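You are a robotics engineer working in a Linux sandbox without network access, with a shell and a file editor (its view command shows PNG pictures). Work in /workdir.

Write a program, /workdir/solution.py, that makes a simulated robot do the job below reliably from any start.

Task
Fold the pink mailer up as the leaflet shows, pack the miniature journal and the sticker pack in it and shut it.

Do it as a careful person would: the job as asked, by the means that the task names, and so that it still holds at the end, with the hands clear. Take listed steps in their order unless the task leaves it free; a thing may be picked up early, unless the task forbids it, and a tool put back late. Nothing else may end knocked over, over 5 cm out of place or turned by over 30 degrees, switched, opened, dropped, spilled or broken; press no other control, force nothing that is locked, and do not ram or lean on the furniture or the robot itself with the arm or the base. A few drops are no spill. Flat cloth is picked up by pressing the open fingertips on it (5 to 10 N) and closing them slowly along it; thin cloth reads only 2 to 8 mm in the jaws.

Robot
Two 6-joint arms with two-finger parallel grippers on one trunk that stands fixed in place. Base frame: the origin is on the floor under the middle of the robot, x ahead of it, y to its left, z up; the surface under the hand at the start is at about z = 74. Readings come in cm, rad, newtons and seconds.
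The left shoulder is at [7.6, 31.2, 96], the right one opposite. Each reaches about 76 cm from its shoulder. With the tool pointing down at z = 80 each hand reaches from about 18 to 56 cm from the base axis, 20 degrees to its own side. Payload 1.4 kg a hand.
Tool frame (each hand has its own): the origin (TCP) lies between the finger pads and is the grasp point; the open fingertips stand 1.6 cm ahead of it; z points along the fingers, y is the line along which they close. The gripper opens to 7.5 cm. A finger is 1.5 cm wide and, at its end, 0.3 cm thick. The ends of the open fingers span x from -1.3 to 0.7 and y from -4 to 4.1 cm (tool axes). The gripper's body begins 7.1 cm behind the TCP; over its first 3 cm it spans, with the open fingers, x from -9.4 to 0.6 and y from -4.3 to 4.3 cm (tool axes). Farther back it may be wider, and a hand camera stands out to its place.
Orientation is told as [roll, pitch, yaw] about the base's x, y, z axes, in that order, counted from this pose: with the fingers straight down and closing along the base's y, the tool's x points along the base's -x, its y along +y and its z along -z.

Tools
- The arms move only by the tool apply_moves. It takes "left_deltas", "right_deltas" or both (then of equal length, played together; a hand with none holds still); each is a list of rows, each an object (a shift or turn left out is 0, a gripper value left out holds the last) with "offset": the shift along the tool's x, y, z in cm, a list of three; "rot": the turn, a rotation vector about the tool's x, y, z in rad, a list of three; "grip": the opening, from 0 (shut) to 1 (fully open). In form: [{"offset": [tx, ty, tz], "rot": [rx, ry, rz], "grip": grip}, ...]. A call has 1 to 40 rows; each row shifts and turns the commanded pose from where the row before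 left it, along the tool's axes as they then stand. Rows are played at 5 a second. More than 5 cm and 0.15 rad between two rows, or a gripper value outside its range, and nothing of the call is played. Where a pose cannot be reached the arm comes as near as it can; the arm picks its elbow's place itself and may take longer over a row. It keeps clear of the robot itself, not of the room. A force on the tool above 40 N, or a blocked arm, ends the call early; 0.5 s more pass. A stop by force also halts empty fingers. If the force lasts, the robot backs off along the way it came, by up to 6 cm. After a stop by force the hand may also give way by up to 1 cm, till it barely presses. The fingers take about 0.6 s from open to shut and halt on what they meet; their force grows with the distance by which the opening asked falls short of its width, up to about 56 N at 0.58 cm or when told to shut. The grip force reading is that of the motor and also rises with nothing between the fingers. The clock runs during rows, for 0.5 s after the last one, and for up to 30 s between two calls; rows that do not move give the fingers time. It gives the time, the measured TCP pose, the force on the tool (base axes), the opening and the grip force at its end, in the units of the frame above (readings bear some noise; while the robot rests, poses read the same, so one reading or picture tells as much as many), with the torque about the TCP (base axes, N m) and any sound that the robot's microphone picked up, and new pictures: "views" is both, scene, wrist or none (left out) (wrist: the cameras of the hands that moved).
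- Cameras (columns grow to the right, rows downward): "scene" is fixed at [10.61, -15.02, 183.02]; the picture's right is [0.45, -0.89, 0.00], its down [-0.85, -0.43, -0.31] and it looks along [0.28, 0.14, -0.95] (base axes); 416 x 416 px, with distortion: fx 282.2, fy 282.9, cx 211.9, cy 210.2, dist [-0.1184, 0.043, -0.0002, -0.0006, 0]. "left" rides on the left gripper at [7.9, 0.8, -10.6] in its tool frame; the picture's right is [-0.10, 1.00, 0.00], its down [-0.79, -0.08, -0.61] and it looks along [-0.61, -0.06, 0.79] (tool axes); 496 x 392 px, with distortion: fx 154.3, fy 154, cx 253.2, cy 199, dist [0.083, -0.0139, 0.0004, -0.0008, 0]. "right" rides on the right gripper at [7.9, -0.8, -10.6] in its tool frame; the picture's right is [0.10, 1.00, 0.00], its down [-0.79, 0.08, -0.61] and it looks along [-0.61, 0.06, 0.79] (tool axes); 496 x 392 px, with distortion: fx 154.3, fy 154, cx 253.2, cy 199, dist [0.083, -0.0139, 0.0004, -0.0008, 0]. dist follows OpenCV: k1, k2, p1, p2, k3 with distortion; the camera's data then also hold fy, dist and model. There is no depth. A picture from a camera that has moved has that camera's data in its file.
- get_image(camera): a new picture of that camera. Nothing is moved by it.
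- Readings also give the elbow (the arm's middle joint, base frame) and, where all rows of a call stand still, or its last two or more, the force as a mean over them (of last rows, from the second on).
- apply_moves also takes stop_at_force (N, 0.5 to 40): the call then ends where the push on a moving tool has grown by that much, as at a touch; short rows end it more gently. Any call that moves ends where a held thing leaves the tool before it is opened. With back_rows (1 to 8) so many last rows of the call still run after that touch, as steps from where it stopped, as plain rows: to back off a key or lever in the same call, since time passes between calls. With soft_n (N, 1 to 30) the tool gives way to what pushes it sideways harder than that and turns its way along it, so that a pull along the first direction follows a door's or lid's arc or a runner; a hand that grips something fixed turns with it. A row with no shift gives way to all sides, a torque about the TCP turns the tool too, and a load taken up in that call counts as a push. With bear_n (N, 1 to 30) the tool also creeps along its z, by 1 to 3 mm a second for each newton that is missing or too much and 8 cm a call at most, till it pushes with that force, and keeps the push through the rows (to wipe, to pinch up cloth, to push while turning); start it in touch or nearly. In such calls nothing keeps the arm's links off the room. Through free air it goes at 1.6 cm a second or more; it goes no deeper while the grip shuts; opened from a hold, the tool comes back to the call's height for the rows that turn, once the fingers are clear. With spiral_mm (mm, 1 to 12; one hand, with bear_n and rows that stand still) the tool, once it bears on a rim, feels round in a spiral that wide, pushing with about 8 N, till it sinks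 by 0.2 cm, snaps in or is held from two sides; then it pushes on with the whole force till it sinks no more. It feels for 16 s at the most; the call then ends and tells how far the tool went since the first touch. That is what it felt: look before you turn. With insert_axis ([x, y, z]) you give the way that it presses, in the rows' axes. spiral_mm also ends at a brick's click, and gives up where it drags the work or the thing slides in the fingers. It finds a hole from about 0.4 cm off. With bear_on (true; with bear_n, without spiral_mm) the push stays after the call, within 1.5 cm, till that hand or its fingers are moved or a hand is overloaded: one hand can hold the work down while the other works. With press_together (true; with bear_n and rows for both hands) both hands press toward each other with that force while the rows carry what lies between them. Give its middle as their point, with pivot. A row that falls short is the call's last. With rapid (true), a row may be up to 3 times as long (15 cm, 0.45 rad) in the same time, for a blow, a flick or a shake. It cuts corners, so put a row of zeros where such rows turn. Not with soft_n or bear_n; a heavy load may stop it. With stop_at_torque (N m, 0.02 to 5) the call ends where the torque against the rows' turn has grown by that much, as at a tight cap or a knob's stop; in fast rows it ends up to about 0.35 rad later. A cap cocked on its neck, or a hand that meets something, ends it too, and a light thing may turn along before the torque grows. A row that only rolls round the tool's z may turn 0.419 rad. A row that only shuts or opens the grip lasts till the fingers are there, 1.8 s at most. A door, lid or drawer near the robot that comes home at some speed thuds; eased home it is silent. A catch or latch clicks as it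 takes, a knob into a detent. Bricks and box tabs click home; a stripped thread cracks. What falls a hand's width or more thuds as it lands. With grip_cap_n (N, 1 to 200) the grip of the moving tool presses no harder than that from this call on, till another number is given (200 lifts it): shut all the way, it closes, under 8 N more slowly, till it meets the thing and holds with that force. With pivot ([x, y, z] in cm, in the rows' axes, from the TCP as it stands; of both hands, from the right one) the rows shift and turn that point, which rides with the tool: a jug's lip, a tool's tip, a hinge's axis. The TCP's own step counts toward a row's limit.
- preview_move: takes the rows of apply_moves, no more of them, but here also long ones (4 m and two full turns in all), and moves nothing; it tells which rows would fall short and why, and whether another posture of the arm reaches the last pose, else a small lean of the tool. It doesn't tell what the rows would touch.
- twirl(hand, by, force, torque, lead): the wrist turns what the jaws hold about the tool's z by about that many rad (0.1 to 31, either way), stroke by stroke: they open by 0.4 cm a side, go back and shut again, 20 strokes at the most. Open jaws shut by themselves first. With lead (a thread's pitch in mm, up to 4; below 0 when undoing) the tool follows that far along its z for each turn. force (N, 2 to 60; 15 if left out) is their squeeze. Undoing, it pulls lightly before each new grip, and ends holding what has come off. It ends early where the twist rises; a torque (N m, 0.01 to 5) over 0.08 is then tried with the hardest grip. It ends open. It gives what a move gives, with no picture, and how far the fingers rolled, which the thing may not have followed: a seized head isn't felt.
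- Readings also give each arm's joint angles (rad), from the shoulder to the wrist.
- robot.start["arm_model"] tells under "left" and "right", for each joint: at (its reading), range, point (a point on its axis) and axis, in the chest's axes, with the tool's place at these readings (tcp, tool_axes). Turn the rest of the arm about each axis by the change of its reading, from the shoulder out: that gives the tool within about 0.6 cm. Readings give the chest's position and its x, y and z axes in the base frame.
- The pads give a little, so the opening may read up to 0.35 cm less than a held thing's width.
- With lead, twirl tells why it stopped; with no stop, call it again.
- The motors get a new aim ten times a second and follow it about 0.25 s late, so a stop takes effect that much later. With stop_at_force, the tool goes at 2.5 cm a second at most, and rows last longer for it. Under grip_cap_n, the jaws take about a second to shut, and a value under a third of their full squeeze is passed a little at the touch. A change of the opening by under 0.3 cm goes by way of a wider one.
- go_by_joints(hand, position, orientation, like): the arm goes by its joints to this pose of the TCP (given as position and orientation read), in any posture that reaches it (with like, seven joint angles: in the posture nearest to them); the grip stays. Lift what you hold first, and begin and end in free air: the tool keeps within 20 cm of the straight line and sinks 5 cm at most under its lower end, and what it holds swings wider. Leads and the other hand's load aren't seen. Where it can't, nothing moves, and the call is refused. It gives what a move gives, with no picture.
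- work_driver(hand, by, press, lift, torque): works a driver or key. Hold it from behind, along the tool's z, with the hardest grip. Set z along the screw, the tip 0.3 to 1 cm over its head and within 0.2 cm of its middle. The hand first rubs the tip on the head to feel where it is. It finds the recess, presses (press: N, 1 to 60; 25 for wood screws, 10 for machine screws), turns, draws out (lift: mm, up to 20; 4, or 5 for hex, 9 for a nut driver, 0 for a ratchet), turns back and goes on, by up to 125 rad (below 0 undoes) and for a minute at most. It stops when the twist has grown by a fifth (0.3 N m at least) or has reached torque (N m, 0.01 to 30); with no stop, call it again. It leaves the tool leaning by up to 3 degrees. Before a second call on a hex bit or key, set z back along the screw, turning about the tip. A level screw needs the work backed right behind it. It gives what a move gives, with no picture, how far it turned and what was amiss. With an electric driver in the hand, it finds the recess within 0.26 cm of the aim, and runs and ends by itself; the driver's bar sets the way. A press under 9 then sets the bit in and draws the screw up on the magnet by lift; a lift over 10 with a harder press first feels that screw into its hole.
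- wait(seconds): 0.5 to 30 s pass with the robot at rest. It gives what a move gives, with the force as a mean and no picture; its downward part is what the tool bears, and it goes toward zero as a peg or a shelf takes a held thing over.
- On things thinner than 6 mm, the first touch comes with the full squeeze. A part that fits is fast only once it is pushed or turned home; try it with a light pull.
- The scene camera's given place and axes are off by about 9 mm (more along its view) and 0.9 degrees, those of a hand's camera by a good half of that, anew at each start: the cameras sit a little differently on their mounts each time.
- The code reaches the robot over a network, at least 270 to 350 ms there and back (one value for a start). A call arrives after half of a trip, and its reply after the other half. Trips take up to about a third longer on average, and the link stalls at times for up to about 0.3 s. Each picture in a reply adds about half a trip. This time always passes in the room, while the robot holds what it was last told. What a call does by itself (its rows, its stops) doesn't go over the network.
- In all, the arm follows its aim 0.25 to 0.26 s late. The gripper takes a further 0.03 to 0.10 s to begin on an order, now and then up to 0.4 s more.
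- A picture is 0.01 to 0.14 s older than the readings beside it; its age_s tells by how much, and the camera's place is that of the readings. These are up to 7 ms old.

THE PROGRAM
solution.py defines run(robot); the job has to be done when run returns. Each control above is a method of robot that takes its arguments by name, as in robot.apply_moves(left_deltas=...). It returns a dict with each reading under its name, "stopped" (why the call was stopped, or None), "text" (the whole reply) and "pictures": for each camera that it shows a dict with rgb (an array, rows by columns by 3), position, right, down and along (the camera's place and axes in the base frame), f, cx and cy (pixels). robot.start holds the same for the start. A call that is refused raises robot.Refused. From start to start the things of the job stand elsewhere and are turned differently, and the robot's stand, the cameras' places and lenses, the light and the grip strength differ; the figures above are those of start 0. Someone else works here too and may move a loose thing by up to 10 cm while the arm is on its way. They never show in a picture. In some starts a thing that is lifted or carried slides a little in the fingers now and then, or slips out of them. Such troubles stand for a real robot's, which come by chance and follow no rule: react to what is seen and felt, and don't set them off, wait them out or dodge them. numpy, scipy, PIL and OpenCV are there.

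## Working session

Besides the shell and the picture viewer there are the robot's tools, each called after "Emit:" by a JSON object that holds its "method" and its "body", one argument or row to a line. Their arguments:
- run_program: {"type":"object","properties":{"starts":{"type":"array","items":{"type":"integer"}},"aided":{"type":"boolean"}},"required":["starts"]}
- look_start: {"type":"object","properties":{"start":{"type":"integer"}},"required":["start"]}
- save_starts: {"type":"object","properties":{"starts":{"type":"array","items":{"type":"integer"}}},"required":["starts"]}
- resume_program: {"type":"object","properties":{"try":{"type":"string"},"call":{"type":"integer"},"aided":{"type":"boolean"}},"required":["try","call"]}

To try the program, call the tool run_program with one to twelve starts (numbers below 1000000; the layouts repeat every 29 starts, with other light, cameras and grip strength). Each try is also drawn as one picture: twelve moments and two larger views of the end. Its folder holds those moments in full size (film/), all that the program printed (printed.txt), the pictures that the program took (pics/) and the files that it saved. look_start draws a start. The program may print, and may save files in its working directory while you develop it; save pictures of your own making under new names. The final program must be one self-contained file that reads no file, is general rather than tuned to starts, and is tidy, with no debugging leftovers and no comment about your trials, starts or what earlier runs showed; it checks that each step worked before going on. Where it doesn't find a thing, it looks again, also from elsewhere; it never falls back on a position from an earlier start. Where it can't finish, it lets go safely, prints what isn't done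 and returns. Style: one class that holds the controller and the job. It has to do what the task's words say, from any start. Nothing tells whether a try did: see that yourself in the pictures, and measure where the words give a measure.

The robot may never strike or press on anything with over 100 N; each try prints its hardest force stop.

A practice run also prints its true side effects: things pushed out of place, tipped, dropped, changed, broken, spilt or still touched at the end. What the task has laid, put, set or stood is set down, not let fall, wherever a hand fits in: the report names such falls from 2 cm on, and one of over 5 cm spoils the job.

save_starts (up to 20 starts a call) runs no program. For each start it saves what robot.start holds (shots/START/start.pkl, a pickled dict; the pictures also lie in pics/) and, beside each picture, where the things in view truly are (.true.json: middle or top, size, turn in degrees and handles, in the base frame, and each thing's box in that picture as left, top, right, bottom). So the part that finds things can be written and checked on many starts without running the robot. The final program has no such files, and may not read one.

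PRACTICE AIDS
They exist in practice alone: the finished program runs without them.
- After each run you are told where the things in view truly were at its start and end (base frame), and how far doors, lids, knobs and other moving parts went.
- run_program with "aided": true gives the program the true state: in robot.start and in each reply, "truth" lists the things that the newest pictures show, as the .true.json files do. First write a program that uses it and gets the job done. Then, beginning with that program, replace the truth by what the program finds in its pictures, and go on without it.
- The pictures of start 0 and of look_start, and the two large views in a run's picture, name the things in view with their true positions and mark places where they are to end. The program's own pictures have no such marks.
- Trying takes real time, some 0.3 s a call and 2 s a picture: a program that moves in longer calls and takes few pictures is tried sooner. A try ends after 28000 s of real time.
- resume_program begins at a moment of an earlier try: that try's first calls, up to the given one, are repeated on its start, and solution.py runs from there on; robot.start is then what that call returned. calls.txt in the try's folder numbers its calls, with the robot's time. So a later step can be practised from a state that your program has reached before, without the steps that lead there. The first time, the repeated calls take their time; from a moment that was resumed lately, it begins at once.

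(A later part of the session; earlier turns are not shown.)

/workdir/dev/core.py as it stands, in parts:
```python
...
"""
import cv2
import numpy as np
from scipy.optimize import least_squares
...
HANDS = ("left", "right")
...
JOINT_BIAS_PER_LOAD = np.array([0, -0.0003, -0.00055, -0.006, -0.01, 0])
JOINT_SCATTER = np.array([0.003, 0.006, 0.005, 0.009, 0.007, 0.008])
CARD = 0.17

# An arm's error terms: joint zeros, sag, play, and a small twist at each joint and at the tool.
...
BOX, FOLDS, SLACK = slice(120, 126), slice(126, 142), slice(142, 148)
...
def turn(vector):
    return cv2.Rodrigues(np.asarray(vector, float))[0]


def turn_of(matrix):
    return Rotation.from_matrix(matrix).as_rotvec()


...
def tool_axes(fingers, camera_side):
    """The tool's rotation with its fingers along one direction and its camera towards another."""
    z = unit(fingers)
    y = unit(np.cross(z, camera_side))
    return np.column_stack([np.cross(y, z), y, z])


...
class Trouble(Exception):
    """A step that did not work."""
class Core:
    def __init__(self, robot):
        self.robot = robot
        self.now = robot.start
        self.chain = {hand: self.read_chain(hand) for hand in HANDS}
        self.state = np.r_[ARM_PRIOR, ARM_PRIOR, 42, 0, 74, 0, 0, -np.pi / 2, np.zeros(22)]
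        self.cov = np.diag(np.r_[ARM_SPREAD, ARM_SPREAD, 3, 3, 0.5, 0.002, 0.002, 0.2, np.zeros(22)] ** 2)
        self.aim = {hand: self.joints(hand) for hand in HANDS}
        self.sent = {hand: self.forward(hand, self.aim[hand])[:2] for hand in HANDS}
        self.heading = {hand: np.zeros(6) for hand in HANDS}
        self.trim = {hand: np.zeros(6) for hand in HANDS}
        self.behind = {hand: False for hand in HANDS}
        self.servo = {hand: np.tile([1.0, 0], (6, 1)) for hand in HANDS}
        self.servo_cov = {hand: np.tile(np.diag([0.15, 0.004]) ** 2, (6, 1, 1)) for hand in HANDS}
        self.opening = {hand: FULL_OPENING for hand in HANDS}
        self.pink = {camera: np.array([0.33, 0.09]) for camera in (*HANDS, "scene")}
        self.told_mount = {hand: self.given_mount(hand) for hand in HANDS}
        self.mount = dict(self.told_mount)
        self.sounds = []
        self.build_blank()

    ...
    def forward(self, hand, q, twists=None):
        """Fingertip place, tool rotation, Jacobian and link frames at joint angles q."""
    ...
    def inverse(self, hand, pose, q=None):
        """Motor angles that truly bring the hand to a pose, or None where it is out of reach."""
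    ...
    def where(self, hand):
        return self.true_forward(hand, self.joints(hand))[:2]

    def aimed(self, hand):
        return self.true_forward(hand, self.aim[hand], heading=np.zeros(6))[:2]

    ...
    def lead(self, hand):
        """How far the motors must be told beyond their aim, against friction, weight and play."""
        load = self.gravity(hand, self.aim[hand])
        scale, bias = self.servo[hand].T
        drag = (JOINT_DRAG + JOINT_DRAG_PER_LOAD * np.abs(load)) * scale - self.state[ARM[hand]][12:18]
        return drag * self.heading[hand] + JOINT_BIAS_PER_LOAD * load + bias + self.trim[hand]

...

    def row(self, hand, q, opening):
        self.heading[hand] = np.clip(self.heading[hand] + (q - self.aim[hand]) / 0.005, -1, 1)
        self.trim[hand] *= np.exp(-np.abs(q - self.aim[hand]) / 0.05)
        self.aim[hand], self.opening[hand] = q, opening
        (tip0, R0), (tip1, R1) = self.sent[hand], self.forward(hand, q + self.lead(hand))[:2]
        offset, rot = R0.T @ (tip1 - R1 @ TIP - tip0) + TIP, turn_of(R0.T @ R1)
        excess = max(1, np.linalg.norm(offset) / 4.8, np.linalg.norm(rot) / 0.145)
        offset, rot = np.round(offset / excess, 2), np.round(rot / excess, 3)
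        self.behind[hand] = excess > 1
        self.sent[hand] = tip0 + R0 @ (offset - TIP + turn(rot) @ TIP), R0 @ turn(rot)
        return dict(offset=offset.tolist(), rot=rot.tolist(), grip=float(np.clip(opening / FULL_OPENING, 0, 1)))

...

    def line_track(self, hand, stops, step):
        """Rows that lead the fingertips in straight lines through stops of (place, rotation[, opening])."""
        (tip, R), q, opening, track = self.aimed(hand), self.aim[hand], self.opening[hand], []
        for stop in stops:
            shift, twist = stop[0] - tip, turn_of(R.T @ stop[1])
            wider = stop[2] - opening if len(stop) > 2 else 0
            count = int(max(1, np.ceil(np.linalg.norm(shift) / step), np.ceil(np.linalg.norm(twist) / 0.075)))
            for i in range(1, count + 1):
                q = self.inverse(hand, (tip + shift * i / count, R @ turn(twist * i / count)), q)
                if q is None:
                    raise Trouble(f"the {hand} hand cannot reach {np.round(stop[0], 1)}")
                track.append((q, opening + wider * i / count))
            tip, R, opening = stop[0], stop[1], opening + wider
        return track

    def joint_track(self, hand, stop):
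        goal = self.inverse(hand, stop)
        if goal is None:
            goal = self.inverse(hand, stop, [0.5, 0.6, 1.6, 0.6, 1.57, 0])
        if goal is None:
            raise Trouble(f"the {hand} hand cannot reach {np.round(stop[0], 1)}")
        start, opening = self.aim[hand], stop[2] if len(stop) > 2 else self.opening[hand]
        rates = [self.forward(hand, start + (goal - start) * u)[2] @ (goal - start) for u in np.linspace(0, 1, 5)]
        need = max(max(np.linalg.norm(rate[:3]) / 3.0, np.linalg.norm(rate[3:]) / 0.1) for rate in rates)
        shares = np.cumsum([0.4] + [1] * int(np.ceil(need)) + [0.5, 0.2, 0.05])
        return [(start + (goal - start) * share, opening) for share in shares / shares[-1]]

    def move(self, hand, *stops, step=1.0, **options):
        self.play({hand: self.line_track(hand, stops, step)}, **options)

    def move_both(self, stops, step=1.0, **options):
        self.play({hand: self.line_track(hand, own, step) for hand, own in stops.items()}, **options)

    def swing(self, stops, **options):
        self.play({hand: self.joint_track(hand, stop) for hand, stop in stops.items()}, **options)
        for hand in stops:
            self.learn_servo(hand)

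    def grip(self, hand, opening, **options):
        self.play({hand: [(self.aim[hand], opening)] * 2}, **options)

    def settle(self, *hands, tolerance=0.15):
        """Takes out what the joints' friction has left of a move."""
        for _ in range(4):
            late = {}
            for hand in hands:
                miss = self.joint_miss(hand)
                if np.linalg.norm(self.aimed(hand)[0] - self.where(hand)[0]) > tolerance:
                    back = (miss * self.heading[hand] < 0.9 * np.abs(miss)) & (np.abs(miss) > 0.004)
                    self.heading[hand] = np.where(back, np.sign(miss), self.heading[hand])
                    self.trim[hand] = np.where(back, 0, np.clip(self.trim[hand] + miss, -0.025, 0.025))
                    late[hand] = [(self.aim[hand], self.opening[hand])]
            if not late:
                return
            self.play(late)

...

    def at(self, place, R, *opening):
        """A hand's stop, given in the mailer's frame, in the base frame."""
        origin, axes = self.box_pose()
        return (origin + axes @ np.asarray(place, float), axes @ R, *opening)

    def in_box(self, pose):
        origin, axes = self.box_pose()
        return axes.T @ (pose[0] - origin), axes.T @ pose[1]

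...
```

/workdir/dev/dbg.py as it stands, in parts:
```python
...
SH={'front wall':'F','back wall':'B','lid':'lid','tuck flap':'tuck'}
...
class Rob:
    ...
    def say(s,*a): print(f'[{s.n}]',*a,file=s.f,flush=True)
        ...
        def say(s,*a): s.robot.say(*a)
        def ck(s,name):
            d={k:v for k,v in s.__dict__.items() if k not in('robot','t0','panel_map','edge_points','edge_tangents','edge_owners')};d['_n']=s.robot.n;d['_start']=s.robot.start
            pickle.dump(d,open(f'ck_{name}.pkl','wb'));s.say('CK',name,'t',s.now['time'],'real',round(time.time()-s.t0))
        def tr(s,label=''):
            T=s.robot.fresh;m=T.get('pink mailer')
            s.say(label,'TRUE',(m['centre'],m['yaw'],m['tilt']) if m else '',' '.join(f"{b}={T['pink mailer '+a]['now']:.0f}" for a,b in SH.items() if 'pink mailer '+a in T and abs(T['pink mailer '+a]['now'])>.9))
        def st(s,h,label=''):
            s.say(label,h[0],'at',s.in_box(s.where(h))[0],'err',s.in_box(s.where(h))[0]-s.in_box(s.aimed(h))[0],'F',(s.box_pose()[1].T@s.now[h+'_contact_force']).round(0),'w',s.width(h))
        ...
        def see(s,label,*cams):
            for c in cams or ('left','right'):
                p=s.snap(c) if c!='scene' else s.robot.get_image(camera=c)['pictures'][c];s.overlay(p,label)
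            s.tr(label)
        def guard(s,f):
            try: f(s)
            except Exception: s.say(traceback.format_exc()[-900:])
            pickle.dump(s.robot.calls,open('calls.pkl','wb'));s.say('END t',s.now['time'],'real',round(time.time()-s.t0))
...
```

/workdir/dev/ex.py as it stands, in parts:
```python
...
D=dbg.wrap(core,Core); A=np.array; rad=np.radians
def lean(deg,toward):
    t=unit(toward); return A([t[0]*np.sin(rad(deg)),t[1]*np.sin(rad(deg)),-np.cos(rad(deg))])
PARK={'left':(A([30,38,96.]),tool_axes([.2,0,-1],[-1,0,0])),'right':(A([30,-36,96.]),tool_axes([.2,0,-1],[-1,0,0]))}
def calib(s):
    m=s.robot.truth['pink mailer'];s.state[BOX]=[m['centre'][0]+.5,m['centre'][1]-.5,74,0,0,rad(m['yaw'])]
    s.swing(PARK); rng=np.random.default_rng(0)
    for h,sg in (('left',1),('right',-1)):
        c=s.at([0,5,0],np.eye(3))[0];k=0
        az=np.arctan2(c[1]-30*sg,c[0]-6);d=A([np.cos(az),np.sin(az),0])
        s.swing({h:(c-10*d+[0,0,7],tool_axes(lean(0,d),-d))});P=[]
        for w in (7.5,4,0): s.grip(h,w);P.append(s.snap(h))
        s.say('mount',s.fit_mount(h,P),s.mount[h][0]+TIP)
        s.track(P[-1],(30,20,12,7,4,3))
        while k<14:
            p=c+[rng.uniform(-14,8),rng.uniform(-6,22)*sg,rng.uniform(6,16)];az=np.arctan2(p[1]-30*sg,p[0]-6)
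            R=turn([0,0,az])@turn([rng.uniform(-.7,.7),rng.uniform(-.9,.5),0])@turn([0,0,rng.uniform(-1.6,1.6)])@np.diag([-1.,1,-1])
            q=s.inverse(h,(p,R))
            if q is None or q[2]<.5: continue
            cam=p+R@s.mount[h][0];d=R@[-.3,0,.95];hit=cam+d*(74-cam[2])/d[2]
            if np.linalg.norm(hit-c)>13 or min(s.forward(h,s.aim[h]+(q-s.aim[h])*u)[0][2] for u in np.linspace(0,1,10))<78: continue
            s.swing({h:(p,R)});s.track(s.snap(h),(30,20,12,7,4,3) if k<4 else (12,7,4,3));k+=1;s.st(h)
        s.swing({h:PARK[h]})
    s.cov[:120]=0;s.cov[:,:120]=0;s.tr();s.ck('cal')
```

```bash
cd /workdir; dev/L | cut -c1-130
```

```text
/workdir/runs/013_start1
[8] mount 0.17829951559747526 [ 8.17  0.82 -9.78]
[8] track l 0.8 [37.88 -0.87 74.01] [ -0.   0. -88.] slack [ 0. -0. -0.]
[10] track l 0.7 [37.98 -1.05 74.06] [  0.    0.  -84.6] slack [ 0.01 -0.01 -0.01]
[10]  l at [-5.91 -1.97  6.43] err [ 0.11 -0.13 -0.02] F [-4. -9.  1.] w 0.0
[12] track l 0.72 [38.08 -1.01 74.08] [  0.    0.  -84.4] slack [-0.01 -0.03 -0.01]
[12]  l at [-4.48  6.75  7.32] err [0.04 0.1  0.02] F [ 0.  1. -4.] w 0.0
[14] track l 1.0 [38.04 -0.83 74.14] [ -0.    0.  -84.1] slack [-0.03 -0.02 -0.  ]
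[14]  l at [-3.38  4.13  9.57] err [-0.13 -0.02 -0.11] F [ 7.  5. -2.] w 0.0
[16] track l 0.78 [37.98 -0.83 74.28] [ -0.    0.1 -84.2] slack [ 0.02  0.   -0.03]
[16]  l at [ 1.57 -1.57 10.91] err [0.12 0.14 0.61] F [ 0. -1.  2.] w 0.0
[18] track l 0.93 [37.99 -0.83 74.27] [ -0.    0.1 -84.2] slack [-0.03 -0.    0.01]
[18]  l at [ 0.39 -0.2   6.63] err [ 0.12 -0.09 -0.01] F [-5. -6.  0.] w 0.0
[20] track l 0.97 [38.07 -0.79 74.4 ] [ -0.    0.1 -84. ] slack [-0.04 -0.02  0.01]
[20]  l at [-5.55 12.45 13.44] err [ 0.19 -0.01  0.09] F [ -6. -13.  -3.] w 0.0
[22] track l 0.89 [38.06 -0.84 74.37] [ -0.    0.1 -84. ] slack [-0.02 -0.01  0.02]
[22]  l at [-6.2  -0.7  15.32] err [ 0.02  0.08 -0.03] F [6. 5. 0.] w 0.0
[24] track l 0.86 [38.04 -0.84 74.37] [ -0.    0.1 -83.8] slack [-0.02 -0.03  0.03]
[24]  l at [-10.51   4.79  15.33] err [ 0.   -0.03  0.01] F [-1. -9. -1.] w 0.0
[26] track l 0.96 [38.02 -0.82 74.27] [ -0.    0.1 -83.8] slack [0.02 0.02 0.04]
[26]  l at [-5.67 -4.47  6.3 ] err [-0.12 -0.01 -0.05] F [ 4.  3. -4.] w 0.0
[28] track l 0.97 [37.94 -0.78 74.3 ] [ -0.    0.1 -83.9] slack [ 0.03  0.02 -0.03]
[28]  l at [ 3.2  -7.72 14.44] err [ 0.13 -0.02  0.07] F [-8. -2. -2.] w 0.0
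[30] track l 0.9 [37.93 -0.79 74.31] [ -0.    0.1 -83.9] slack [-0.01  0.03  0.  ]
[30]  l at [-2.23  6.11 12.86] err [ 0.13 -0.1   0.03] F [-4. -8. -1.] w 0.0
[32] track l 0.99 [37.93 -0.78 74.29] [ -0.    0.2 -83.8] slack [-0.01 -0.01  0.  ]
[32]  l at [-5.85 -0.3  11.09] err [-0.02  0.02 -0.02] F [ 3.  4. -0.] w 0.0
[34] track l 0.99 [37.93 -0.76 74.28] [ -0.    0.2 -83.8] slack [-0.    0.02 -0.04]
[34]  l at [3.55 3.33 9.54] err [-0.08  0.03 -0.04] F [ -8. -11.  -0.] w 0.0
[36] track l 0.97 [37.92 -0.73 74.29] [ -0.    0.2 -83.8] slack [-0.06 -0.05 -0.01]
[36]  l at [-9.18 11.75  6.15] err [-0.02 -0.13 -0.01] F [ 6.  8. -1.] w 0.0
[44] mount 0.17939676401353633 [  8.45  -0.86 -10.2 ]
[44] track r 0.8 [37.95 -0.76 74.26] [ -0.    0.2 -83.7] slack [-0.    0.01  0.  ]
[46] track r 0.86 [37.93 -0.84 74.25] [ -0.    0.2 -83.8] slack [-0.04  0.   -0.  ]
[46]  r at [3.1  5.27 7.08] err [-0.05 -0.36 -0.58] F [-2.  6.  1.] w 0.0
[48] track r 1.0 [37.86 -0.85 74.25] [ -0.    0.2 -83.9] slack [-0.03  0.01 -0.02]
[48]  r at [-1.12  3.7  15.65] err [-0.06  0.05  0.02] F [11. -8. -3.] w 0.0
[50] track r 0.99 [37.98 -0.73 74.18] [  0.    0.2 -83.7] slack [-0.03 -0.01  0.02]
[50]  r at [13.87 -5.4  12.86] err [0.01 0.08 0.09] F [-2.  6. -0.] w 0.0
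[52] track r 0.69 [38.01 -0.71 74.19] [ -0.    0.2 -83.7] slack [-0.   -0.   -0.01]
[52]  r at [-3.15  7.85 10.39] err [0.04 0.17 0.03] F [ 7. -5.  1.] w 0.0
[54] track r 0.87 [37.98 -0.74 74.17] [ -0.    0.2 -83.7] slack [ 0.04  0.02 -0.  ]
[54]  r at [ 0.07  2.6  13.76] err [ 0.02  0.07 -0.11] F [11. -8. -2.] w 0.0
[56] track r 0.98 [37.98 -0.74 74.16] [ -0.    0.2 -83.7] slack [-0.    0.01 -0.01]
[56]  r at [10.42  5.01 13.34] err [-0.03 -0.01 -0.12] F [-4.  9.  1.] w 0.0
[58] track r 0.92 [37.98 -0.74 74.17] [ -0.    0.2 -83.7] slack [ 0.02  0.01 -0.01]
[58]  r at [10.61 -5.88 14.04] err [-0.06  0.07  0.06] F [-2.  6.  1.] w 0.0
[60] track r 0.94 [37.97 -0.75 74.16] [  0.    0.2 -83.7] slack [0.   0.01 0.01]
[60]  r at [ 4.59  2.92 12.48] err [-0.02  0.25  0.12] F [ 3. -8. -1.] w 0.0
[62] track r 0.81 [37.98 -0.74 74.16] [  0.    0.2 -83.7] slack [-0.03 -0.   -0.  ]
[62]  r at [10.91  1.66 12.16] err [ 0.05  0.02 -0.05] F [ 4. -7. -0.] w 0.0
[64] track r 0.87 [37.97 -0.75 74.16] [  0.    0.2 -83.7] slack [ 0.02 -0.02 -0.02]
[64]  r at [ 8.21  3.18 14.33] err [-0.1  -0.1  -0.12] F [-3.  6.  0.] w 0.0
[66] track r 0.97 [37.96 -0.78 74.15] [  0.    0.2 -83.8] slack [ 0.04  0.   -0.04]
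[66]  r at [-1.48 -5.44 10.36] err [ 0.12  0.14 -0.02] F [0. 0. 4.] w 0.0
[68] track r 0.82 [37.94 -0.78 74.16] [  0.    0.2 -83.8] slack [ 0.01 -0.    0.03]
[68]  r at [13.45 -4.38 11.84] err [-0.02  0.04  0.02] F [-2. -5.  0.] w 0.0
[70] track r 0.88 [37.94 -0.78 74.16] [  0.    0.2 -83.8] slack [0.   0.03 0.01]
[70]  r at [ 9.88  4.58 12.34] err [ 0.01 -0.09 -0.1 ] F [-1. -0.  2.] w 0.0
[72] track r 0.98 [37.94 -0.77 74.14] [  0.    0.2 -83.8] slack [-0.03 -0.01 -0.01]
[72]  r at [ 6.55 -1.44  8.3 ] err [0.01 0.14 0.03] F [-2.  6. -1.] w 0.0
[73]  TRUE ([37.6, -0.7, 74.1], -84.0, 0) 
[73] CK cal t 184.3 real 144
[73] before l at [-39.49  -4.18  21.61] err [-0.09 -0.48 -0.1 ] F [-0.  2. -0.] w 0.0
[74] anchored l at [-39.49  -4.18  21.61] err [-0.09 -0.48 -0.1 ] F [1. 1. 1.] w 0.0
[74] 1.0999999999999943
[75]  l at [-39.01  -0.99  18.56] err [ 0.07 -0.28 -0.17] F [-2. -3.  0.] w 0.0
[76]  l at [-39.35  -3.83  21.51] err [ 0.05 -0.14 -0.21] F [ 2.  1. -2.] w 0.0
[77]  l at [-42.38  -3.37  21.66] err [ 0.02  0.   -0.06] F [ 4. -5. -4.] w 0.0
[78]  l at [-39.49  -3.98  18.66] err [-0.08 -0.3  -0.05] F [-2.  5.  2.] w 0.0
[79]  l at [-39.51  -3.53  21.68] err [-0.1   0.17 -0.04] F [-1. -1. -5.] w 0.0
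[79] [[ 1.3   1.02  0.83  0.93  1.01  0.95]
 [-1.43 -2.32  1.5   0.82  0.59  0.02]]
[79] before r at [ 34.17 -11.71  22.03] err [0.02 0.1  0.19] F [-2.  1. -3.] w 0.0
[80] anchored r at [ 34.17 -11.71  22.07] err [0.01 0.09 0.24] F [-2.  1. -3.] w 0.0
[80] 1.0999999999999943
[81]  r at [34.4  -8.52 18.97] err [-0.09  0.29  0.12] F [ 2. -1.  1.] w 0.0
[82]  r at [ 34.08 -11.47  21.99] err [-0.08  0.33  0.15] F [-2.  1. -3.] w 0.0
[83]  r at [ 31.19 -11.46  21.83] err [ 0.02  0.01 -0.  ] F [3. 4. 3.] w 0.0
[84]  r at [ 34.1  -11.92  18.79] err [-0.06 -0.13 -0.04] F [-1.  0.  3.] w 0.0
[85]  r at [ 34.21 -11.51  21.94] err [0.05 0.29 0.1 ] F [-2.  1. -4.] w 0.0
[85] [[ 1.31  1.03  0.91  0.99  1.04  0.98]
 [ 1.22 -0.49  0.81  1.96  0.04 -0.56]]
[85] CK cal t 204.0 real 153
[85] END t 204.0 real 153
```

```bash
cd /workdir; cat > solution.py <<'E'
import sys; sys.path.insert(0,'/workdir/dev')
from ex import *
def exp(s):
    RL=tool_axes(lean(25,[1,0,0]),[0,-1,0]);RR=lambda d:tool_axes(lean(d,[-1,0,0]),[0,-1,0])
    s.swing({'left':s.at([-5,0,5],RL,0),'right':s.at([24,0,4],RR(25),0)})
    s.move_both({'left':[s.at([-5,0,-.8],RL)],'right':[s.at([23.5,0,-.1],RR(25))]});s.st('left');s.st('right')
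    s.move('right',s.at([21.2,0,-.1],RR(25)),step=.5);s.st('right')
    s.move('right',s.at([21,0,1.5],RR(35)),s.at([20.3,0,3],RR(55)),step=.5);s.st('right');s.see('lift')
    s.move('right',s.at([14.5,0,2],RR(55)));s.st('right');s.see('under');s.ck('under')
    P=lambda a,r=4.5:A([9.82+r*np.cos(rad(a))+.25*np.sin(rad(a)),0,.2+r*np.sin(rad(a))-.25*np.cos(rad(a))])
    for a in (45,70,90,110,130,150):
        s.move('right',*[s.at(P(b),RR(45)) for b in np.linspace(max(25,a-70),a,5)]);s.st('right');s.see(f'a{a}','left')
        s.move('right',*[s.at(P(b),RR(55)) for b in np.linspace(a,max(12,a-80),5)]);s.see(f'r{a}','left')
        s.robot.wait(seconds=8);s.tr('later')
    s.robot.wait(seconds=30);s.tr('later')
def run(robot): D(robot,'/workdir/runs/013_start1/ck_cal.pkl').guard(exp)
E
```

```text
(no output)
```

Emit:
{"method": "resume_program", "body": {
  "try": "013_start1",
  "call": 85,
  "aided": true
}}

```text
start 1: the program ran to its end; ended at 346 s after 40 calls; force stops 0; side effects: mailer is still touched; picture: runs/014_start1/film.png
truly, at the start (base frame, cm): pink mailer middle [37.6, -0.7, 74.1], turned -84.0 degrees; miniature journal middle [31.5, 42.5, 74.9], turned 28.0 degrees; pink mailer inside top [38.0, -0.7, 74.3], turned -84.0 degrees; sticker pack middle [26.7, -28.2, 74.8], turned 44.0 degrees; pink mailer right front ear middle [30.2, -13.7, 74.1], turned to -0.0 degrees (shut 90.0, open 0.0); pink mailer left inner wall middle [35.6, 18.5, 74.1], turned to 0.0 degrees (shut 90.0, open 0.0); pink mailer left wall top middle [35.9, 15.3, 74.1], turned to 0.0 degrees (shut 90.0, open 0.0); pink mailer left outer wall middle [36.2, 12.0, 74.1], turned to -0.0 degrees (shut 90.0, open 0.0); pink mailer right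 outer wall middle [38.9, -13.4, 74.1], turned to -0.0 degrees (shut 90.0, open 0.0); pink mailer right wall top middle [39.2, -16.7, 74.1], turned to 0.0 degrees (shut 90.0, open 0.0); pink mailer right inner wall middle [39.6, -19.9, 74.1], turned to 0.0 degrees (shut 90.0, open 0.0); pink mailer left front ear middle [27.6, 10.4, 74.1], turned to -0.0 degrees (shut 90.0, open 0.0); pink mailer left back ear middle [45.0, 12.2, 74.1], turned to 0.0 degrees (shut 90.0, open 0.0); pink mailer front wall middle [28.8, -1.6, 74.1], turned to 0.0 degrees (shut 90.0, open 0.0); pink mailer right back ear middle [47.5, -11.8, 74.1], turned to 0.0 degrees (shut 90.0, open 0.0); pink mailer left lid wing middle [54.0, 11.9, 74.1], turned to 0.0 degrees (shut 90.0, open 0.0)
truly, at the end (base frame, cm): pink mailer middle [37.7, -1.7, 74.1], turned -84.0 degrees; miniature journal middle [31.5, 42.5, 74.9], turned 28.0 degrees; pink mailer inside top [38.1, -1.6, 74.3], turned -84.0 degrees; sticker pack middle [26.7, -28.2, 74.8], turned 44.0 degrees; pink mailer right outer wall middle [39.0, -14.4, 74.2], turned to 0.0 degrees (shut 90.0, open 0.0); pink mailer right wall top middle [39.4, -17.7, 74.2], turned to -0.0 degrees (shut 90.0, open 0.0); pink mailer left outer wall middle [36.3, 11.1, 74.1], turned to 0.0 degrees (shut 90.0, open 0.0); pink mailer right inner wall middle [39.7, -20.9, 74.2], turned to -0.0 degrees (shut 90.0, open 0.0); pink mailer right back ear middle [47.6, -12.8, 74.2], turned to 0.0 degrees (shut 90.0, open 0.0); pink mailer right front ear middle [30.3, -14.6, 74.2], turned to -0.0 degrees (shut 90.0, open 0.0); pink mailer left wall top middle [36.0, 14.3, 74.2], turned to -0.0 degrees (shut 90.0, open 0.0); pink mailer back wall middle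 [46.5, -0.7, 74.1], turned to 0.0 degrees (shut 90.0, open 0.0); pink mailer front wall middle [28.9, -2.6, 74.2], turned to 0.0 degrees (shut 90.0, open 0.0); pink mailer left back ear middle [45.1, 11.3, 74.2], turned to 0.0 degrees (shut 90.0, open 0.0); pink mailer left front ear middle [27.7, 9.5, 74.2], turned to 0.0 degrees (shut 90.0, open 0.0); pink mailer left inner wall middle [35.6, 17.6, 74.2], turned to -0.0 degrees (shut 90.0, open 0.0)
truly, parts that move: pink mailer right front ear turns from 90 (shut) to 0 (open) degrees: -0 at the start, -0 to -0 on the way, -0 at the end; pink mailer left inner wall turns from 90 (shut) to 0 (open) degrees: 0 at the start, 0 to 0 on the way, -0 at the end; pink mailer left wall top turns from 90 (shut) to 0 (open) degrees: 0 at the start, 0 to 0 on the way, -0 at the end; pink mailer left outer wall turns from 90 (shut) to 0 (open) degrees: -0 at the start, -0 to -0 on the way, 0 at the end; pink mailer right outer wall turns from 90 (shut) to 0 (open) degrees: -0 at the start, -0 to 0.1 on the way, 0 at the end; pink mailer right wall top turns from 90 (shut) to 0 (open) degrees: 0 at the start, 0 to 0 on the way, -0 at the end; pink mailer right inner wall turns from 90 (shut) to 0 (open) degrees: 0 at the start, 0 to 0 on the way, -0 at the end; pink mailer left front ear turns from 90 (shut) to 0 (open) degrees: -0 at the start, -0 to -0 on the way, 0 at the end
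```

```bash
cd /workdir; dev/L | cut -c1-150; dev/V 4 0.4 '*'
```

```text
/workdir/runs/014_start1
[87]  l at [-4.73 -0.17  0.46] err [ 0.27 -0.17  1.26] F [-5.  0. 12.] w 0.0
[87]  r at [23.54 -0.21  0.28] err [ 0.04 -0.22  0.38] F [5. 1. 6.] w 0.0
[88]  r at [22.92 -0.05  0.3 ] err [ 1.71 -0.05  0.4 ] F [9. 5. 0.] w 0.0
[89]  r at [20.43 -0.09  2.59] err [ 0.13 -0.09 -0.41] F [-4. -6.  3.] w 0.0
[91] lift TRUE ([37.6, -1.3, 74.1], -84.0, 0) 
[92]  r at [14.4  -0.33  1.93] err [-0.1  -0.33 -0.07] F [ 3.  7. -5.] w 0.0
[94] under TRUE ([37.6, -1.3, 74.1], -84.0, 0) 
[94] CK under t 218.6 real 13
[95]  r at [13.12 -0.01  3.33] err [-0.06 -0.01  0.12] F [ 3.  6. -4.] w 0.0
[96] a45 TRUE ([37.6, -1.3, 74.1], -84.0, 0) 
[98] r45 TRUE ([37.6, -1.4, 74.1], -84.0, 0) 
[99] later TRUE ([37.7, -1.4, 74.1], -84.0, 0) 
[100]  r at [11.54 -0.03  4.38] err [-0.05 -0.03  0.03] F [ 3.  8. -3.] w 0.0
[101] a70 TRUE ([37.7, -1.4, 74.1], -84.0, 0) 
[103] r70 TRUE ([37.7, -1.4, 74.1], -84.0, 0) 
[104] later TRUE ([37.7, -1.4, 74.1], -84.0, 0) 
[105]  r at [10.   -0.09  4.75] err [-0.08 -0.09  0.05] F [ 2.  8. -3.] w 0.0
[106] a90 TRUE ([37.7, -1.4, 74.1], -84.0, 0) 
[108] r90 TRUE ([37.7, -1.5, 74.1], -84.0, 0) 
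[109] later TRUE ([37.7, -1.5, 74.1], -84.0, 0) 
[110]  r at [ 8.42 -0.31  4.61] err [-0.1  -0.32  0.1 ] F [ 1.  1. -2.] w 0.0
[111] a110 TRUE ([37.7, -1.5, 74.1], -84.0, 0) 
[113] r110 TRUE ([37.7, -1.5, 74.1], -84.0, 0) 
[114] later TRUE ([37.7, -1.5, 74.1], -84.0, 0) 
[115]  r at [ 7.09 -0.32  3.74] err [-0.03 -0.33 -0.07] F [0. 1. 3.] w 0.0
[116] a130 TRUE ([37.7, -1.5, 74.1], -84.0, 0) 
[118] r130 TRUE ([37.7, -1.6, 74.1], -84.0, 0) 
[119] later TRUE ([37.7, -1.6, 74.1], -84.0, 0) 
[120]  r at [ 6.02 -0.25  2.6 ] err [-0.03 -0.25 -0.06] F [1. 1. 2.] w 0.0
[121] a150 TRUE ([37.7, -1.6, 74.1], -84.0, 0) 
[123] r150 TRUE ([37.7, -1.6, 74.1], -84.0, 0) 
[124] later TRUE ([37.7, -1.6, 74.1], -84.0, 0) 
[125] later TRUE ([37.7, -1.7, 74.1], -84.0, 0) 
[125] END t 305.2 real 114
```

View /workdir/view/a.png

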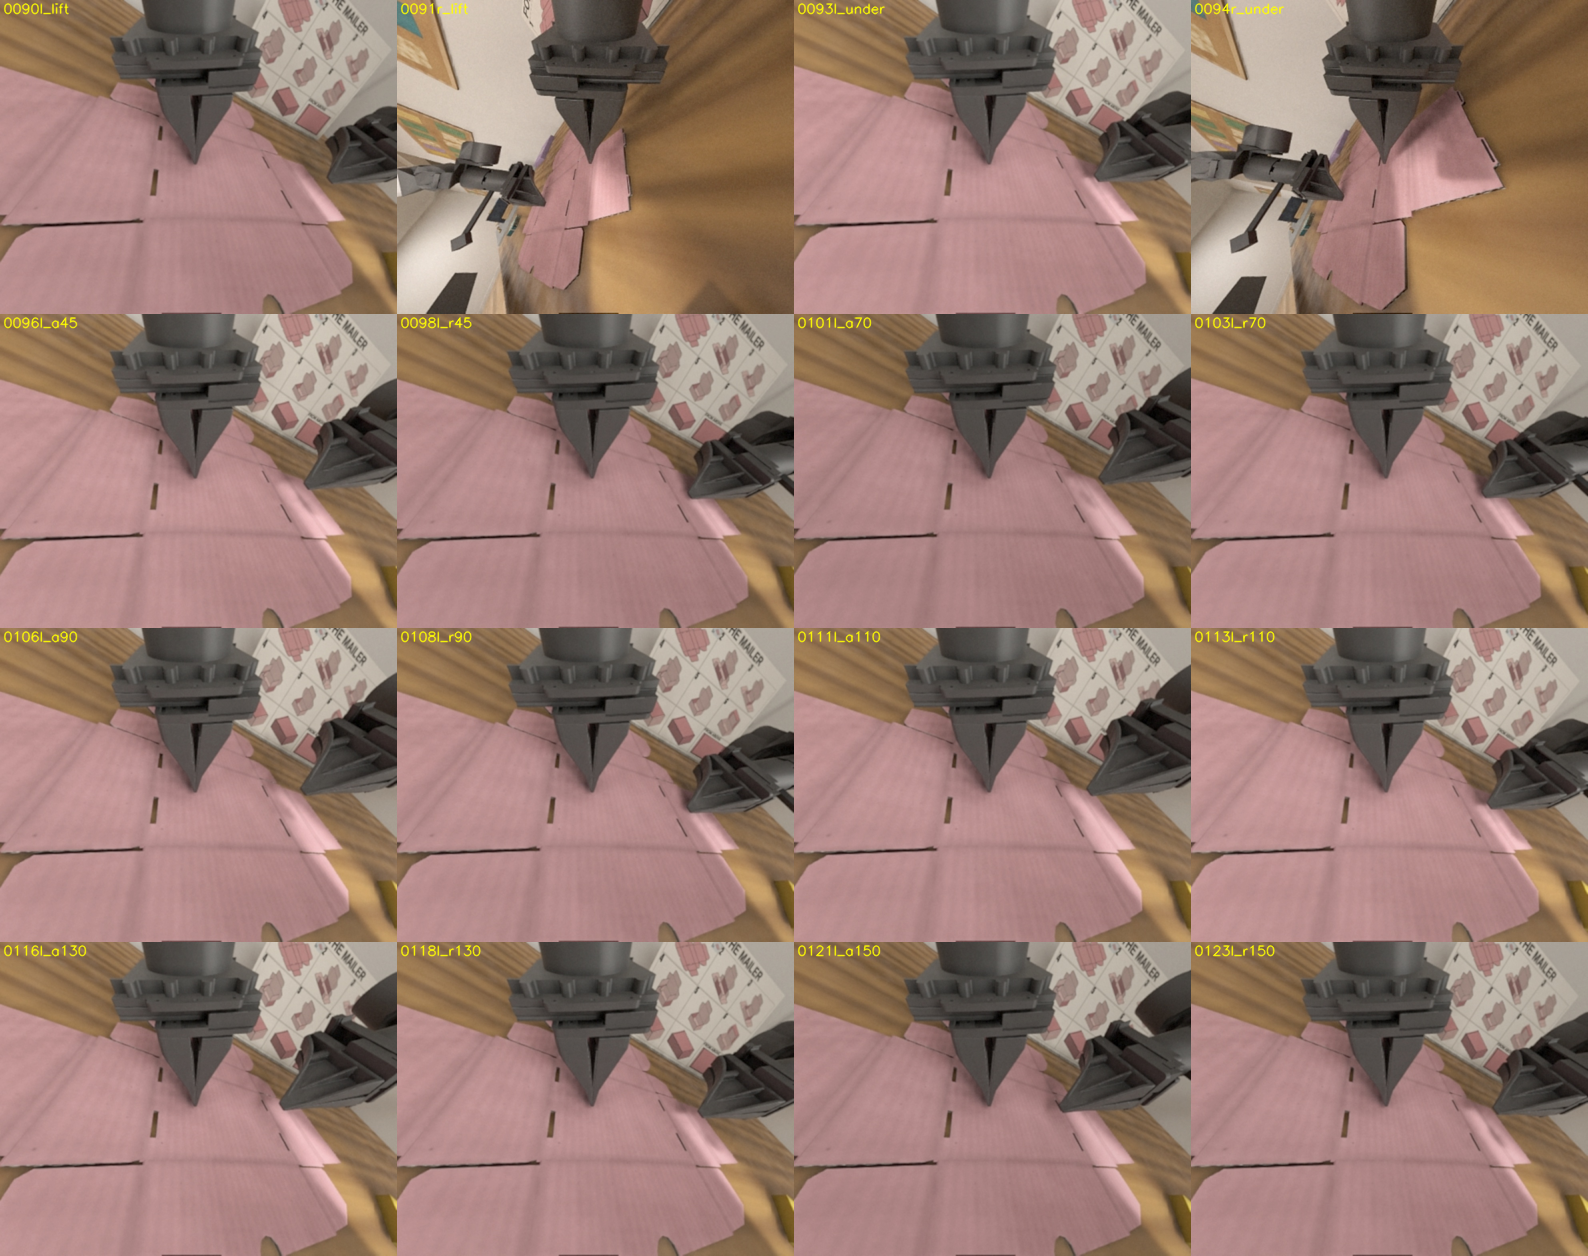

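```bash
cd /workdir; python3 - <<'E'
s=open('dev/core.py').read()
s=s.replace("import cv2\n","from collections import namedtuple\n\nimport cv2\n",1)
s=s.replace("CARD = 0.17\n","""JOINT_STIFFNESS = np.array([80, 80, 80, 10, 10, 10])
CARD = 0.17

# A waypoint: the fingertips' place, the tool's rotation, the opening, and the force to exert there.
Stop = namedtuple("Stop", "place axes opening force", defaults=(None, np.zeros(3)))
""")
s=s.replace("""        return drag * self.heading[hand] + JOINT_BIAS_PER_LOAD * load + bias + self.trim[hand]""",
"""        push = self.force[hand] @ self.forward(hand, self.aim[hand])[2][:3] / 100 / JOINT_STIFFNESS
        return drag * self.heading[hand] + JOINT_BIAS_PER_LOAD * load + bias + self.trim[hand] + push""")
s=s.replace("def row(self, hand, q, opening):","def row(self, hand, q, opening, force):")
s=s.replace("self.aim[hand], self.opening[hand] = q, opening\n","self.aim[hand], self.opening[hand], self.force[hand] = q, opening, force\n")
s=s.replace("        self.behind = {","        self.force = {hand: np.zeros(3) for hand in HANDS}\n        self.behind = {")
a=s.index("    def line_track");b=s.index("    def move(self")
s=s[:a]+'''    def line_track(self, hand, stops, step):
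        """Rows that lead the fingertips in straight lines through the stops."""
        last, q, track = Stop(*self.aimed(hand), self.opening[hand], self.force[hand]), self.aim[hand], []
        for stop in stops:
            stop = stop._replace(opening=last.opening) if stop.opening is None else stop
            shift, twist = stop.place - last.place, turn_of(last.axes.T @ stop.axes)
            count = int(max(1, np.ceil(np.linalg.norm(shift) / step), np.ceil(np.linalg.norm(twist) / 0.075)))
            for u in np.arange(1, count + 1) / count:
                q = self.inverse(hand, (last.place + shift * u, last.axes @ turn(twist * u)), q)
                if q is None:
                    raise Trouble(f"the {hand} hand cannot reach {np.round(stop.place, 1)}")
                track.append((q, last.opening + (stop.opening - last.opening) * u, last.force + (stop.force - last.force) * u))
            last = stop
        return track

    def joint_track(self, hand, stop):
        goal = self.inverse(hand, stop)
        if goal is None:
            goal = self.inverse(hand, stop, [0.5, 0.6, 1.6, 0.6, 1.57, 0])
        if goal is None:
            raise Trouble(f"the {hand} hand cannot reach {np.round(stop.place, 1)}")
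        start, opening = self.aim[hand], self.opening[hand] if stop.opening is None else stop.opening
        rates = [self.forward(hand, start + (goal - start) * u)[2] @ (goal - start) for u in np.linspace(0, 1, 5)]
        need = max(max(np.linalg.norm(rate[:3]) / 3.0, np.linalg.norm(rate[3:]) / 0.1) for rate in rates)
        shares = np.cumsum([0.4] + [1] * int(np.ceil(need)) + [0.5, 0.2, 0.05])
        return [(start + (goal - start) * share, opening, np.zeros(3)) for share in shares / shares[-1]]

'''+s[b:]
s=s.replace("[(self.aim[hand], opening)] * 2","[(self.aim[hand], opening, self.force[hand])] * 2")
s=s.replace("[(self.aim[hand], self.opening[hand])]","[(self.aim[hand], self.opening[hand], self.force[hand])]")
s=s.replace("def at(self, place, R, *opening):","def at(self, place, R, opening=None, force=(0, 0, 0)):")
s=s.replace("return (origin + axes @ np.asarray(place, float), axes @ R, *opening)","return Stop(origin + axes @ place, axes @ R, opening, axes @ force)")
open('dev/core.py','w').write(s)
s=open('dev/ex.py').read()
s=s.replace("'left':(A(","'left':Stop(A(").replace("'right':(A(","'right':Stop(A(").replace("{h:(c-10","{h:Stop(c-10").replace("{h:(p,R)}","{h:Stop(p,R)}")
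s+='''
def sync(s):
    m=s.robot.truth['pink mailer'];s.state[BOX][:2]=A(m['centre'][:2])+[.34,-.07];s.state[BOX][5]=rad(m['yaw']+.2)
def ang(s,*n): return [s.robot.truth['pink mailer '+a]['now'] for b in n for a in dbg.SH if dbg.SH[a]==b]
def fing(p,R,w,out):
    "tip place that puts the pad of the finger on the `out` side at p"
    return A(p,float)-R[:,1]*np.sign(R[:,1]@out)*w/2
'''
open('dev/ex.py','w').write(s)
E
cat > solution.py <<'E'
import sys; sys.path.insert(0,'/workdir/dev')
from ex import *
def exp(s):
    RL=tool_axes(lean(25,[1,0,0]),[0,-1,0]);RR=lambda d:tool_axes(lean(d,[-1,0,0]),[0,-1,0])
    s.swing({'left':s.at([-5,0,5],RL,0),'right':s.at([24,0,4],RR(0),0)})
    s.move('left',s.at([-5,0,.5],RL),s.at([-5,0,.4],RL),s.at([-5,0,.4],RL,0,[0,0,-6]),s.at([-5,0,.4],RL,0,[0,0,-12]));s.st('left');s.see('hold','left');s.ck('hold')
    for w,d in ((0,0),(0,12),(2,12),(2,30),(2,45),(2,57)):
      for f in (1.5,4):
        sync(s);R=RR(d);S=lambda x,z,F=(0,0,0):s.at(fing([x,0,z],R,w,[1,0,0]),R,w,F)
        s.move('right',S(23.2,1.5),S(23.2,.3),S(23.2,.25,[0,0,-1.5]));z=s.in_box(s.where('right'))[0]-s.in_box(s.aimed('right'))[0]
        s.move('right',S(22.15,.25,[-1,0,-1]),S(22.15,.25,[-1-f,0,-1]),step=.3);e=s.in_box(s.where('right'))[0]-s.in_box(s.aimed('right'))[0]
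        s.move('right',S(22.15,.3,[-f,0,0]),S(22,1.8,[-f,0,0]),step=.3);e2=s.in_box(s.where('right'))[0]-s.in_box(s.aimed('right'))[0];a=ang(s,'Ro','Rt','Ri')
        s.robot.wait(seconds=2);s.say(w,d,f,z,e,e2,a,ang(s,'Ro','Rt','Ri'),s.robot.truth['pink mailer']['centre'])
        s.move('right',S(24,2))
def run(robot): D(robot,'/workdir/runs/013_start1/ck_cal.pkl').guard(exp)
E
```

```text
(no output)
```

Emit:
{"method": "resume_program", "body": {
  "try": "013_start1",
  "call": 85,
  "aided": true
}}

```text
start 1: the program ran to its end; ended at 337 s after 63 calls; force stops 0; side effects: mailer is still touched; picture: runs/015_start1/film.png
truly, at the start (base frame, cm): pink mailer middle [37.6, -0.7, 74.1], turned -84.0 degrees; miniature journal middle [31.5, 42.5, 74.9], turned 28.0 degrees; pink mailer inside top [38.0, -0.7, 74.3], turned -84.0 degrees; sticker pack middle [26.7, -28.2, 74.8], turned 44.0 degrees; pink mailer right front ear middle [30.2, -13.7, 74.1], turned to -0.0 degrees (shut 90.0, open 0.0); pink mailer left inner wall middle [35.6, 18.5, 74.1], turned to 0.0 degrees (shut 90.0, open 0.0); pink mailer left wall top middle [35.9, 15.3, 74.1], turned to 0.0 degrees (shut 90.0, open 0.0); pink mailer left outer wall middle [36.2, 12.0, 74.1], turned to -0.0 degrees (shut 90.0, open 0.0); pink mailer right outer wall middle [38.9, -13.4, 74.1], turned to -0.0 degrees (shut 90.0, open 0.0); pink mailer right wall top middle [39.2, -16.7, 74.1], turned to 0.0 degrees (shut 90.0, open 0.0); pink mailer right inner wall middle [39.6, -19.9, 74.1], turned to 0.0 degrees (shut 90.0, open 0.0); pink mailer left front ear middle [27.6, 10.4, 74.1], turned to -0.0 degrees (shut 90.0, open 0.0); pink mailer left back ear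 middle [45.0, 12.2, 74.1], turned to 0.0 degrees (shut 90.0, open 0.0); pink mailer front wall middle [28.8, -1.6, 74.1], turned to 0.0 degrees (shut 90.0, open 0.0); pink mailer right back ear middle [47.5, -11.8, 74.1], turned to 0.0 degrees (shut 90.0, open 0.0); pink mailer left lid wing middle [54.0, 11.9, 74.1], turned to 0.0 degrees (shut 90.0, open 0.0)
truly, at the end (base frame, cm): pink mailer middle [37.6, -0.8, 74.1], turned -84.0 degrees; miniature journal middle [31.5, 42.5, 74.9], turned 28.0 degrees; pink mailer inside top [38.0, -0.7, 74.3], turned -84.0 degrees; sticker pack middle [26.7, -28.2, 74.8], turned 44.0 degrees; pink mailer right inner wall middle [39.6, -20.0, 74.2], turned to 0.8 degrees (shut 90.0, open 0.0); pink mailer left outer wall middle [36.2, 12.0, 74.2], turned to 0.0 degrees (shut 90.0, open 0.0); pink mailer right wall top middle [39.3, -16.8, 74.2], turned to 0.7 degrees (shut 90.0, open 0.0); pink mailer front wall middle [28.8, -1.7, 74.2], turned to 0.0 degrees (shut 90.0, open 0.0); pink mailer left wall top middle [35.9, 15.2, 74.2], turned to -0.0 degrees (shut 90.0, open 0.0); pink mailer back wall middle [46.4, 0.2, 74.1], turned to 0.0 degrees (shut 90.0, open 0.0); pink mailer left front ear middle [27.6, 10.4, 74.2], turned to 0.0 degrees (shut 90.0, open 0.0); pink mailer left back ear middle [45.0, 12.2, 74.2], turned to 0.0 degrees (shut 90.0, open 0.0); pink mailer right outer wall middle [38.9, -13.5, 74.1], turned to -0.0 degrees (shut 90.0, open 0.0); pink mailer left inner wall middle [35.6, 18.4, 74.2], turned to -0.0 degrees (shut 90.0, open 0.0); pink mailer right back ear middle [47.5, -11.9, 74.2], turned to 0.0 degrees (shut 90.0, open 0.0); pink mailer right front ear middle [30.2, -13.7, 74.2],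 turned to 0.0 degrees (shut 90.0, open 0.0)
truly, parts that move: pink mailer right front ear turns from 90 (shut) to 0 (open) degrees: -0 at the start, -0 to -0 on the way, 0 at the end; pink mailer left inner wall turns from 90 (shut) to 0 (open) degrees: 0 at the start, 0 to 0 on the way, -0 at the end; pink mailer left wall top turns from 90 (shut) to 0 (open) degrees: 0 at the start, 0 to 0 on the way, -0 at the end; pink mailer left outer wall turns from 90 (shut) to 0 (open) degrees: -0 at the start, -0 to -0 on the way, 0 at the end; pink mailer right outer wall turns from 90 (shut) to 0 (open) degrees: -0 at the start, -0 to 4.8 on the way, -0 at the end; pink mailer right wall top turns from 90 (shut) to 0 (open) degrees: 0 at the start, 0 to 4.3 on the way, 0.7 at the end; pink mailer right inner wall turns from 90 (shut) to 0 (open) degrees: 0 at the start, 0 to 4 on the way, 0.8 at the end; pink mailer left front ear turns from 90 (shut) to 0 (open) degrees: -0 at the start, -0 to -0 on the way, 0 at the end
```

```bash
cd /workdir; dev/L | cut -c1-170
```

```text
/workdir/runs/015_start1
[87]  l at [-5.28 -0.2   0.36] err [-0.28 -0.2  -0.04] F [-3.  1. 16.] w 0.0
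[88] hold TRUE ([37.6, -0.7, 74.1], -84.0, 0) 
[88] CK hold t 211.2 real 4
[92] 0 0 1.5 [ 0.08 -0.22  0.01] [ 0.91 -0.21  0.04] [ 0.25 -0.3  -0.1 ] [4.5, 2.3, 2.0] [4.5, 2.6, 2.3] [37.6, -0.7, 74.1]
[97] 0 0 4 [ 0.06 -0.33 -0.  ] [ 0.14 -0.44 -0.02] [ 0.17 -0.33 -0.11] [4.2, 3.7, 3.4] [4.4, 4.0, 3.6] [37.6, -0.7, 74.1]
[102] 0 12 1.5 [-0.03 -0.24  0.01] [ 0.79 -0.23  0.06] [ 0.32 -0.32 -0.07] [4.6, 2.9, 2.5] [4.6, 3.1, 2.7] [37.6, -0.7, 74.1]
[107] 0 12 4 [-0.29 -0.27 -0.01] [ 0.52 -0.31  0.05] [ 0.18 -0.31 -0.03] [3.6, 4.1, 3.7] [3.7, 4.3, 4.0] [37.6, -0.7, 74.1]
[112] 2 12 1.5 [-0.43 -0.31  0.06] [ 0.42 -0.32  0.08] [ 0.11 -0.34 -0.09] [4.7, 2.6, 2.2] [4.8, 2.9, 2.5] [37.6, -0.7, 74.1]
[117] 2 12 4 [-0.26 -0.38  0.08] [ 0.5  -0.33  0.12] [ 0.   -0.41  0.04] [4.2, 3.6, 3.2] [4.2, 3.8, 3.4] [37.6, -0.8, 74.1]
[122] 2 30 1.5 [-0.01 -0.39  0.04] [ 0.06 -0.17  0.14] [ 0.12 -0.32 -0.13] [4.3, 2.5, 2.1] [4.3, 2.7, 2.3] [37.6, -0.8, 74.1]
[127] 2 30 4 [-0.3  -0.3   0.02] [ 0.01 -0.21  0.1 ] [ 0.05 -0.31 -0.09] [4.0, 3.1, 2.7] [4.1, 3.3, 2.9] [37.6, -0.8, 74.1]
[132] 2 45 1.5 [ 0.06 -0.19  0.03] [ 0.17 -0.06  0.13] [ 0.24 -0.04 -0.08] [4.5, 2.7, 2.3] [4.5, 2.9, 2.5] [37.6, -0.8, 74.1]
[137] 2 45 4 [-0.15 -0.21  0.05] [ 0.04 -0.13  0.12] [ 0.16 -0.09 -0.17] [3.7, 3.1, 2.7] [3.7, 3.2, 2.9] [37.6, -0.8, 74.1]
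[142] 2 57 1.5 [ 0.   -0.03  0.01] [ 0.2  -0.01  0.11] [ 0.29  0.   -0.19] [4.3, 2.7, 2.4] [4.3, 2.9, 2.6] [37.6, -0.8, 74.1]
[147] 2 57 4 [-0.27 -0.48  0.05] [ 0.14 -0.26  0.11] [ 0.27 -0.18 -0.05] [3.8, 3.7, 3.3] [3.8, 3.8, 3.5] [37.6, -0.8, 74.1]
[148] END t 337.2 real 112
```

```bash
cd /workdir; cat > solution.py <<'E'
import sys; sys.path.insert(0,'/workdir/dev')
from ex import *
def exp(s):
    RR=lambda d:tool_axes(lean(d,[-1,0,0]),[0,-1,0])
    S=lambda x,z,d,F=(0,0,0):s.at([x,0,z],RR(d),0,F)
    s.move('right',S(23.4,1.5,12),S(23.4,.3,12),S(23.4,.25,12,[0,0,-1.5]))
    s.move('right',S(22.3,.25,12,[-1,0,-1]),S(22.3,.25,12,[-3,0,-1]),S(22.3,.25,12,[-3,0,-1]),S(22.3,.3,12,[-2,0,0]),S(22.2,1.5,12,[-2,0,0]),step=.3);s.tr()
    s.move('right',S(21.8,3,55,[-1,0,0]),step=.3);s.st('right');s.see('lift')
    s.move('right',S(20,2.2,55),S(14.5,2,55));s.st('right');s.see('under');s.ck('under')
    if ang(s,'Ro')[0]<5: return
    P=lambda a,r=4.5:A([9.82+r*np.cos(rad(a))+.25*np.sin(rad(a)),0,.2+r*np.sin(rad(a))-.25*np.cos(rad(a))])
    for a in (45,70,90,110,130,150):
        s.move('right',*[s.at(P(b),RR(45)) for b in np.linspace(max(25,a-70),a,5)]);s.st('right');s.see(f'a{a}','left')
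        s.move('right',*[s.at(P(b),RR(55)) for b in np.linspace(a,max(12,a-80),5)]);s.see(f'r{a}','left')
        s.robot.wait(seconds=5);s.tr('later')
    s.robot.wait(seconds=20);s.tr('later')
def run(robot): D(robot,'/workdir/runs/015_start1/ck_hold.pkl').guard(exp)
E
```

```text
(no output)
```

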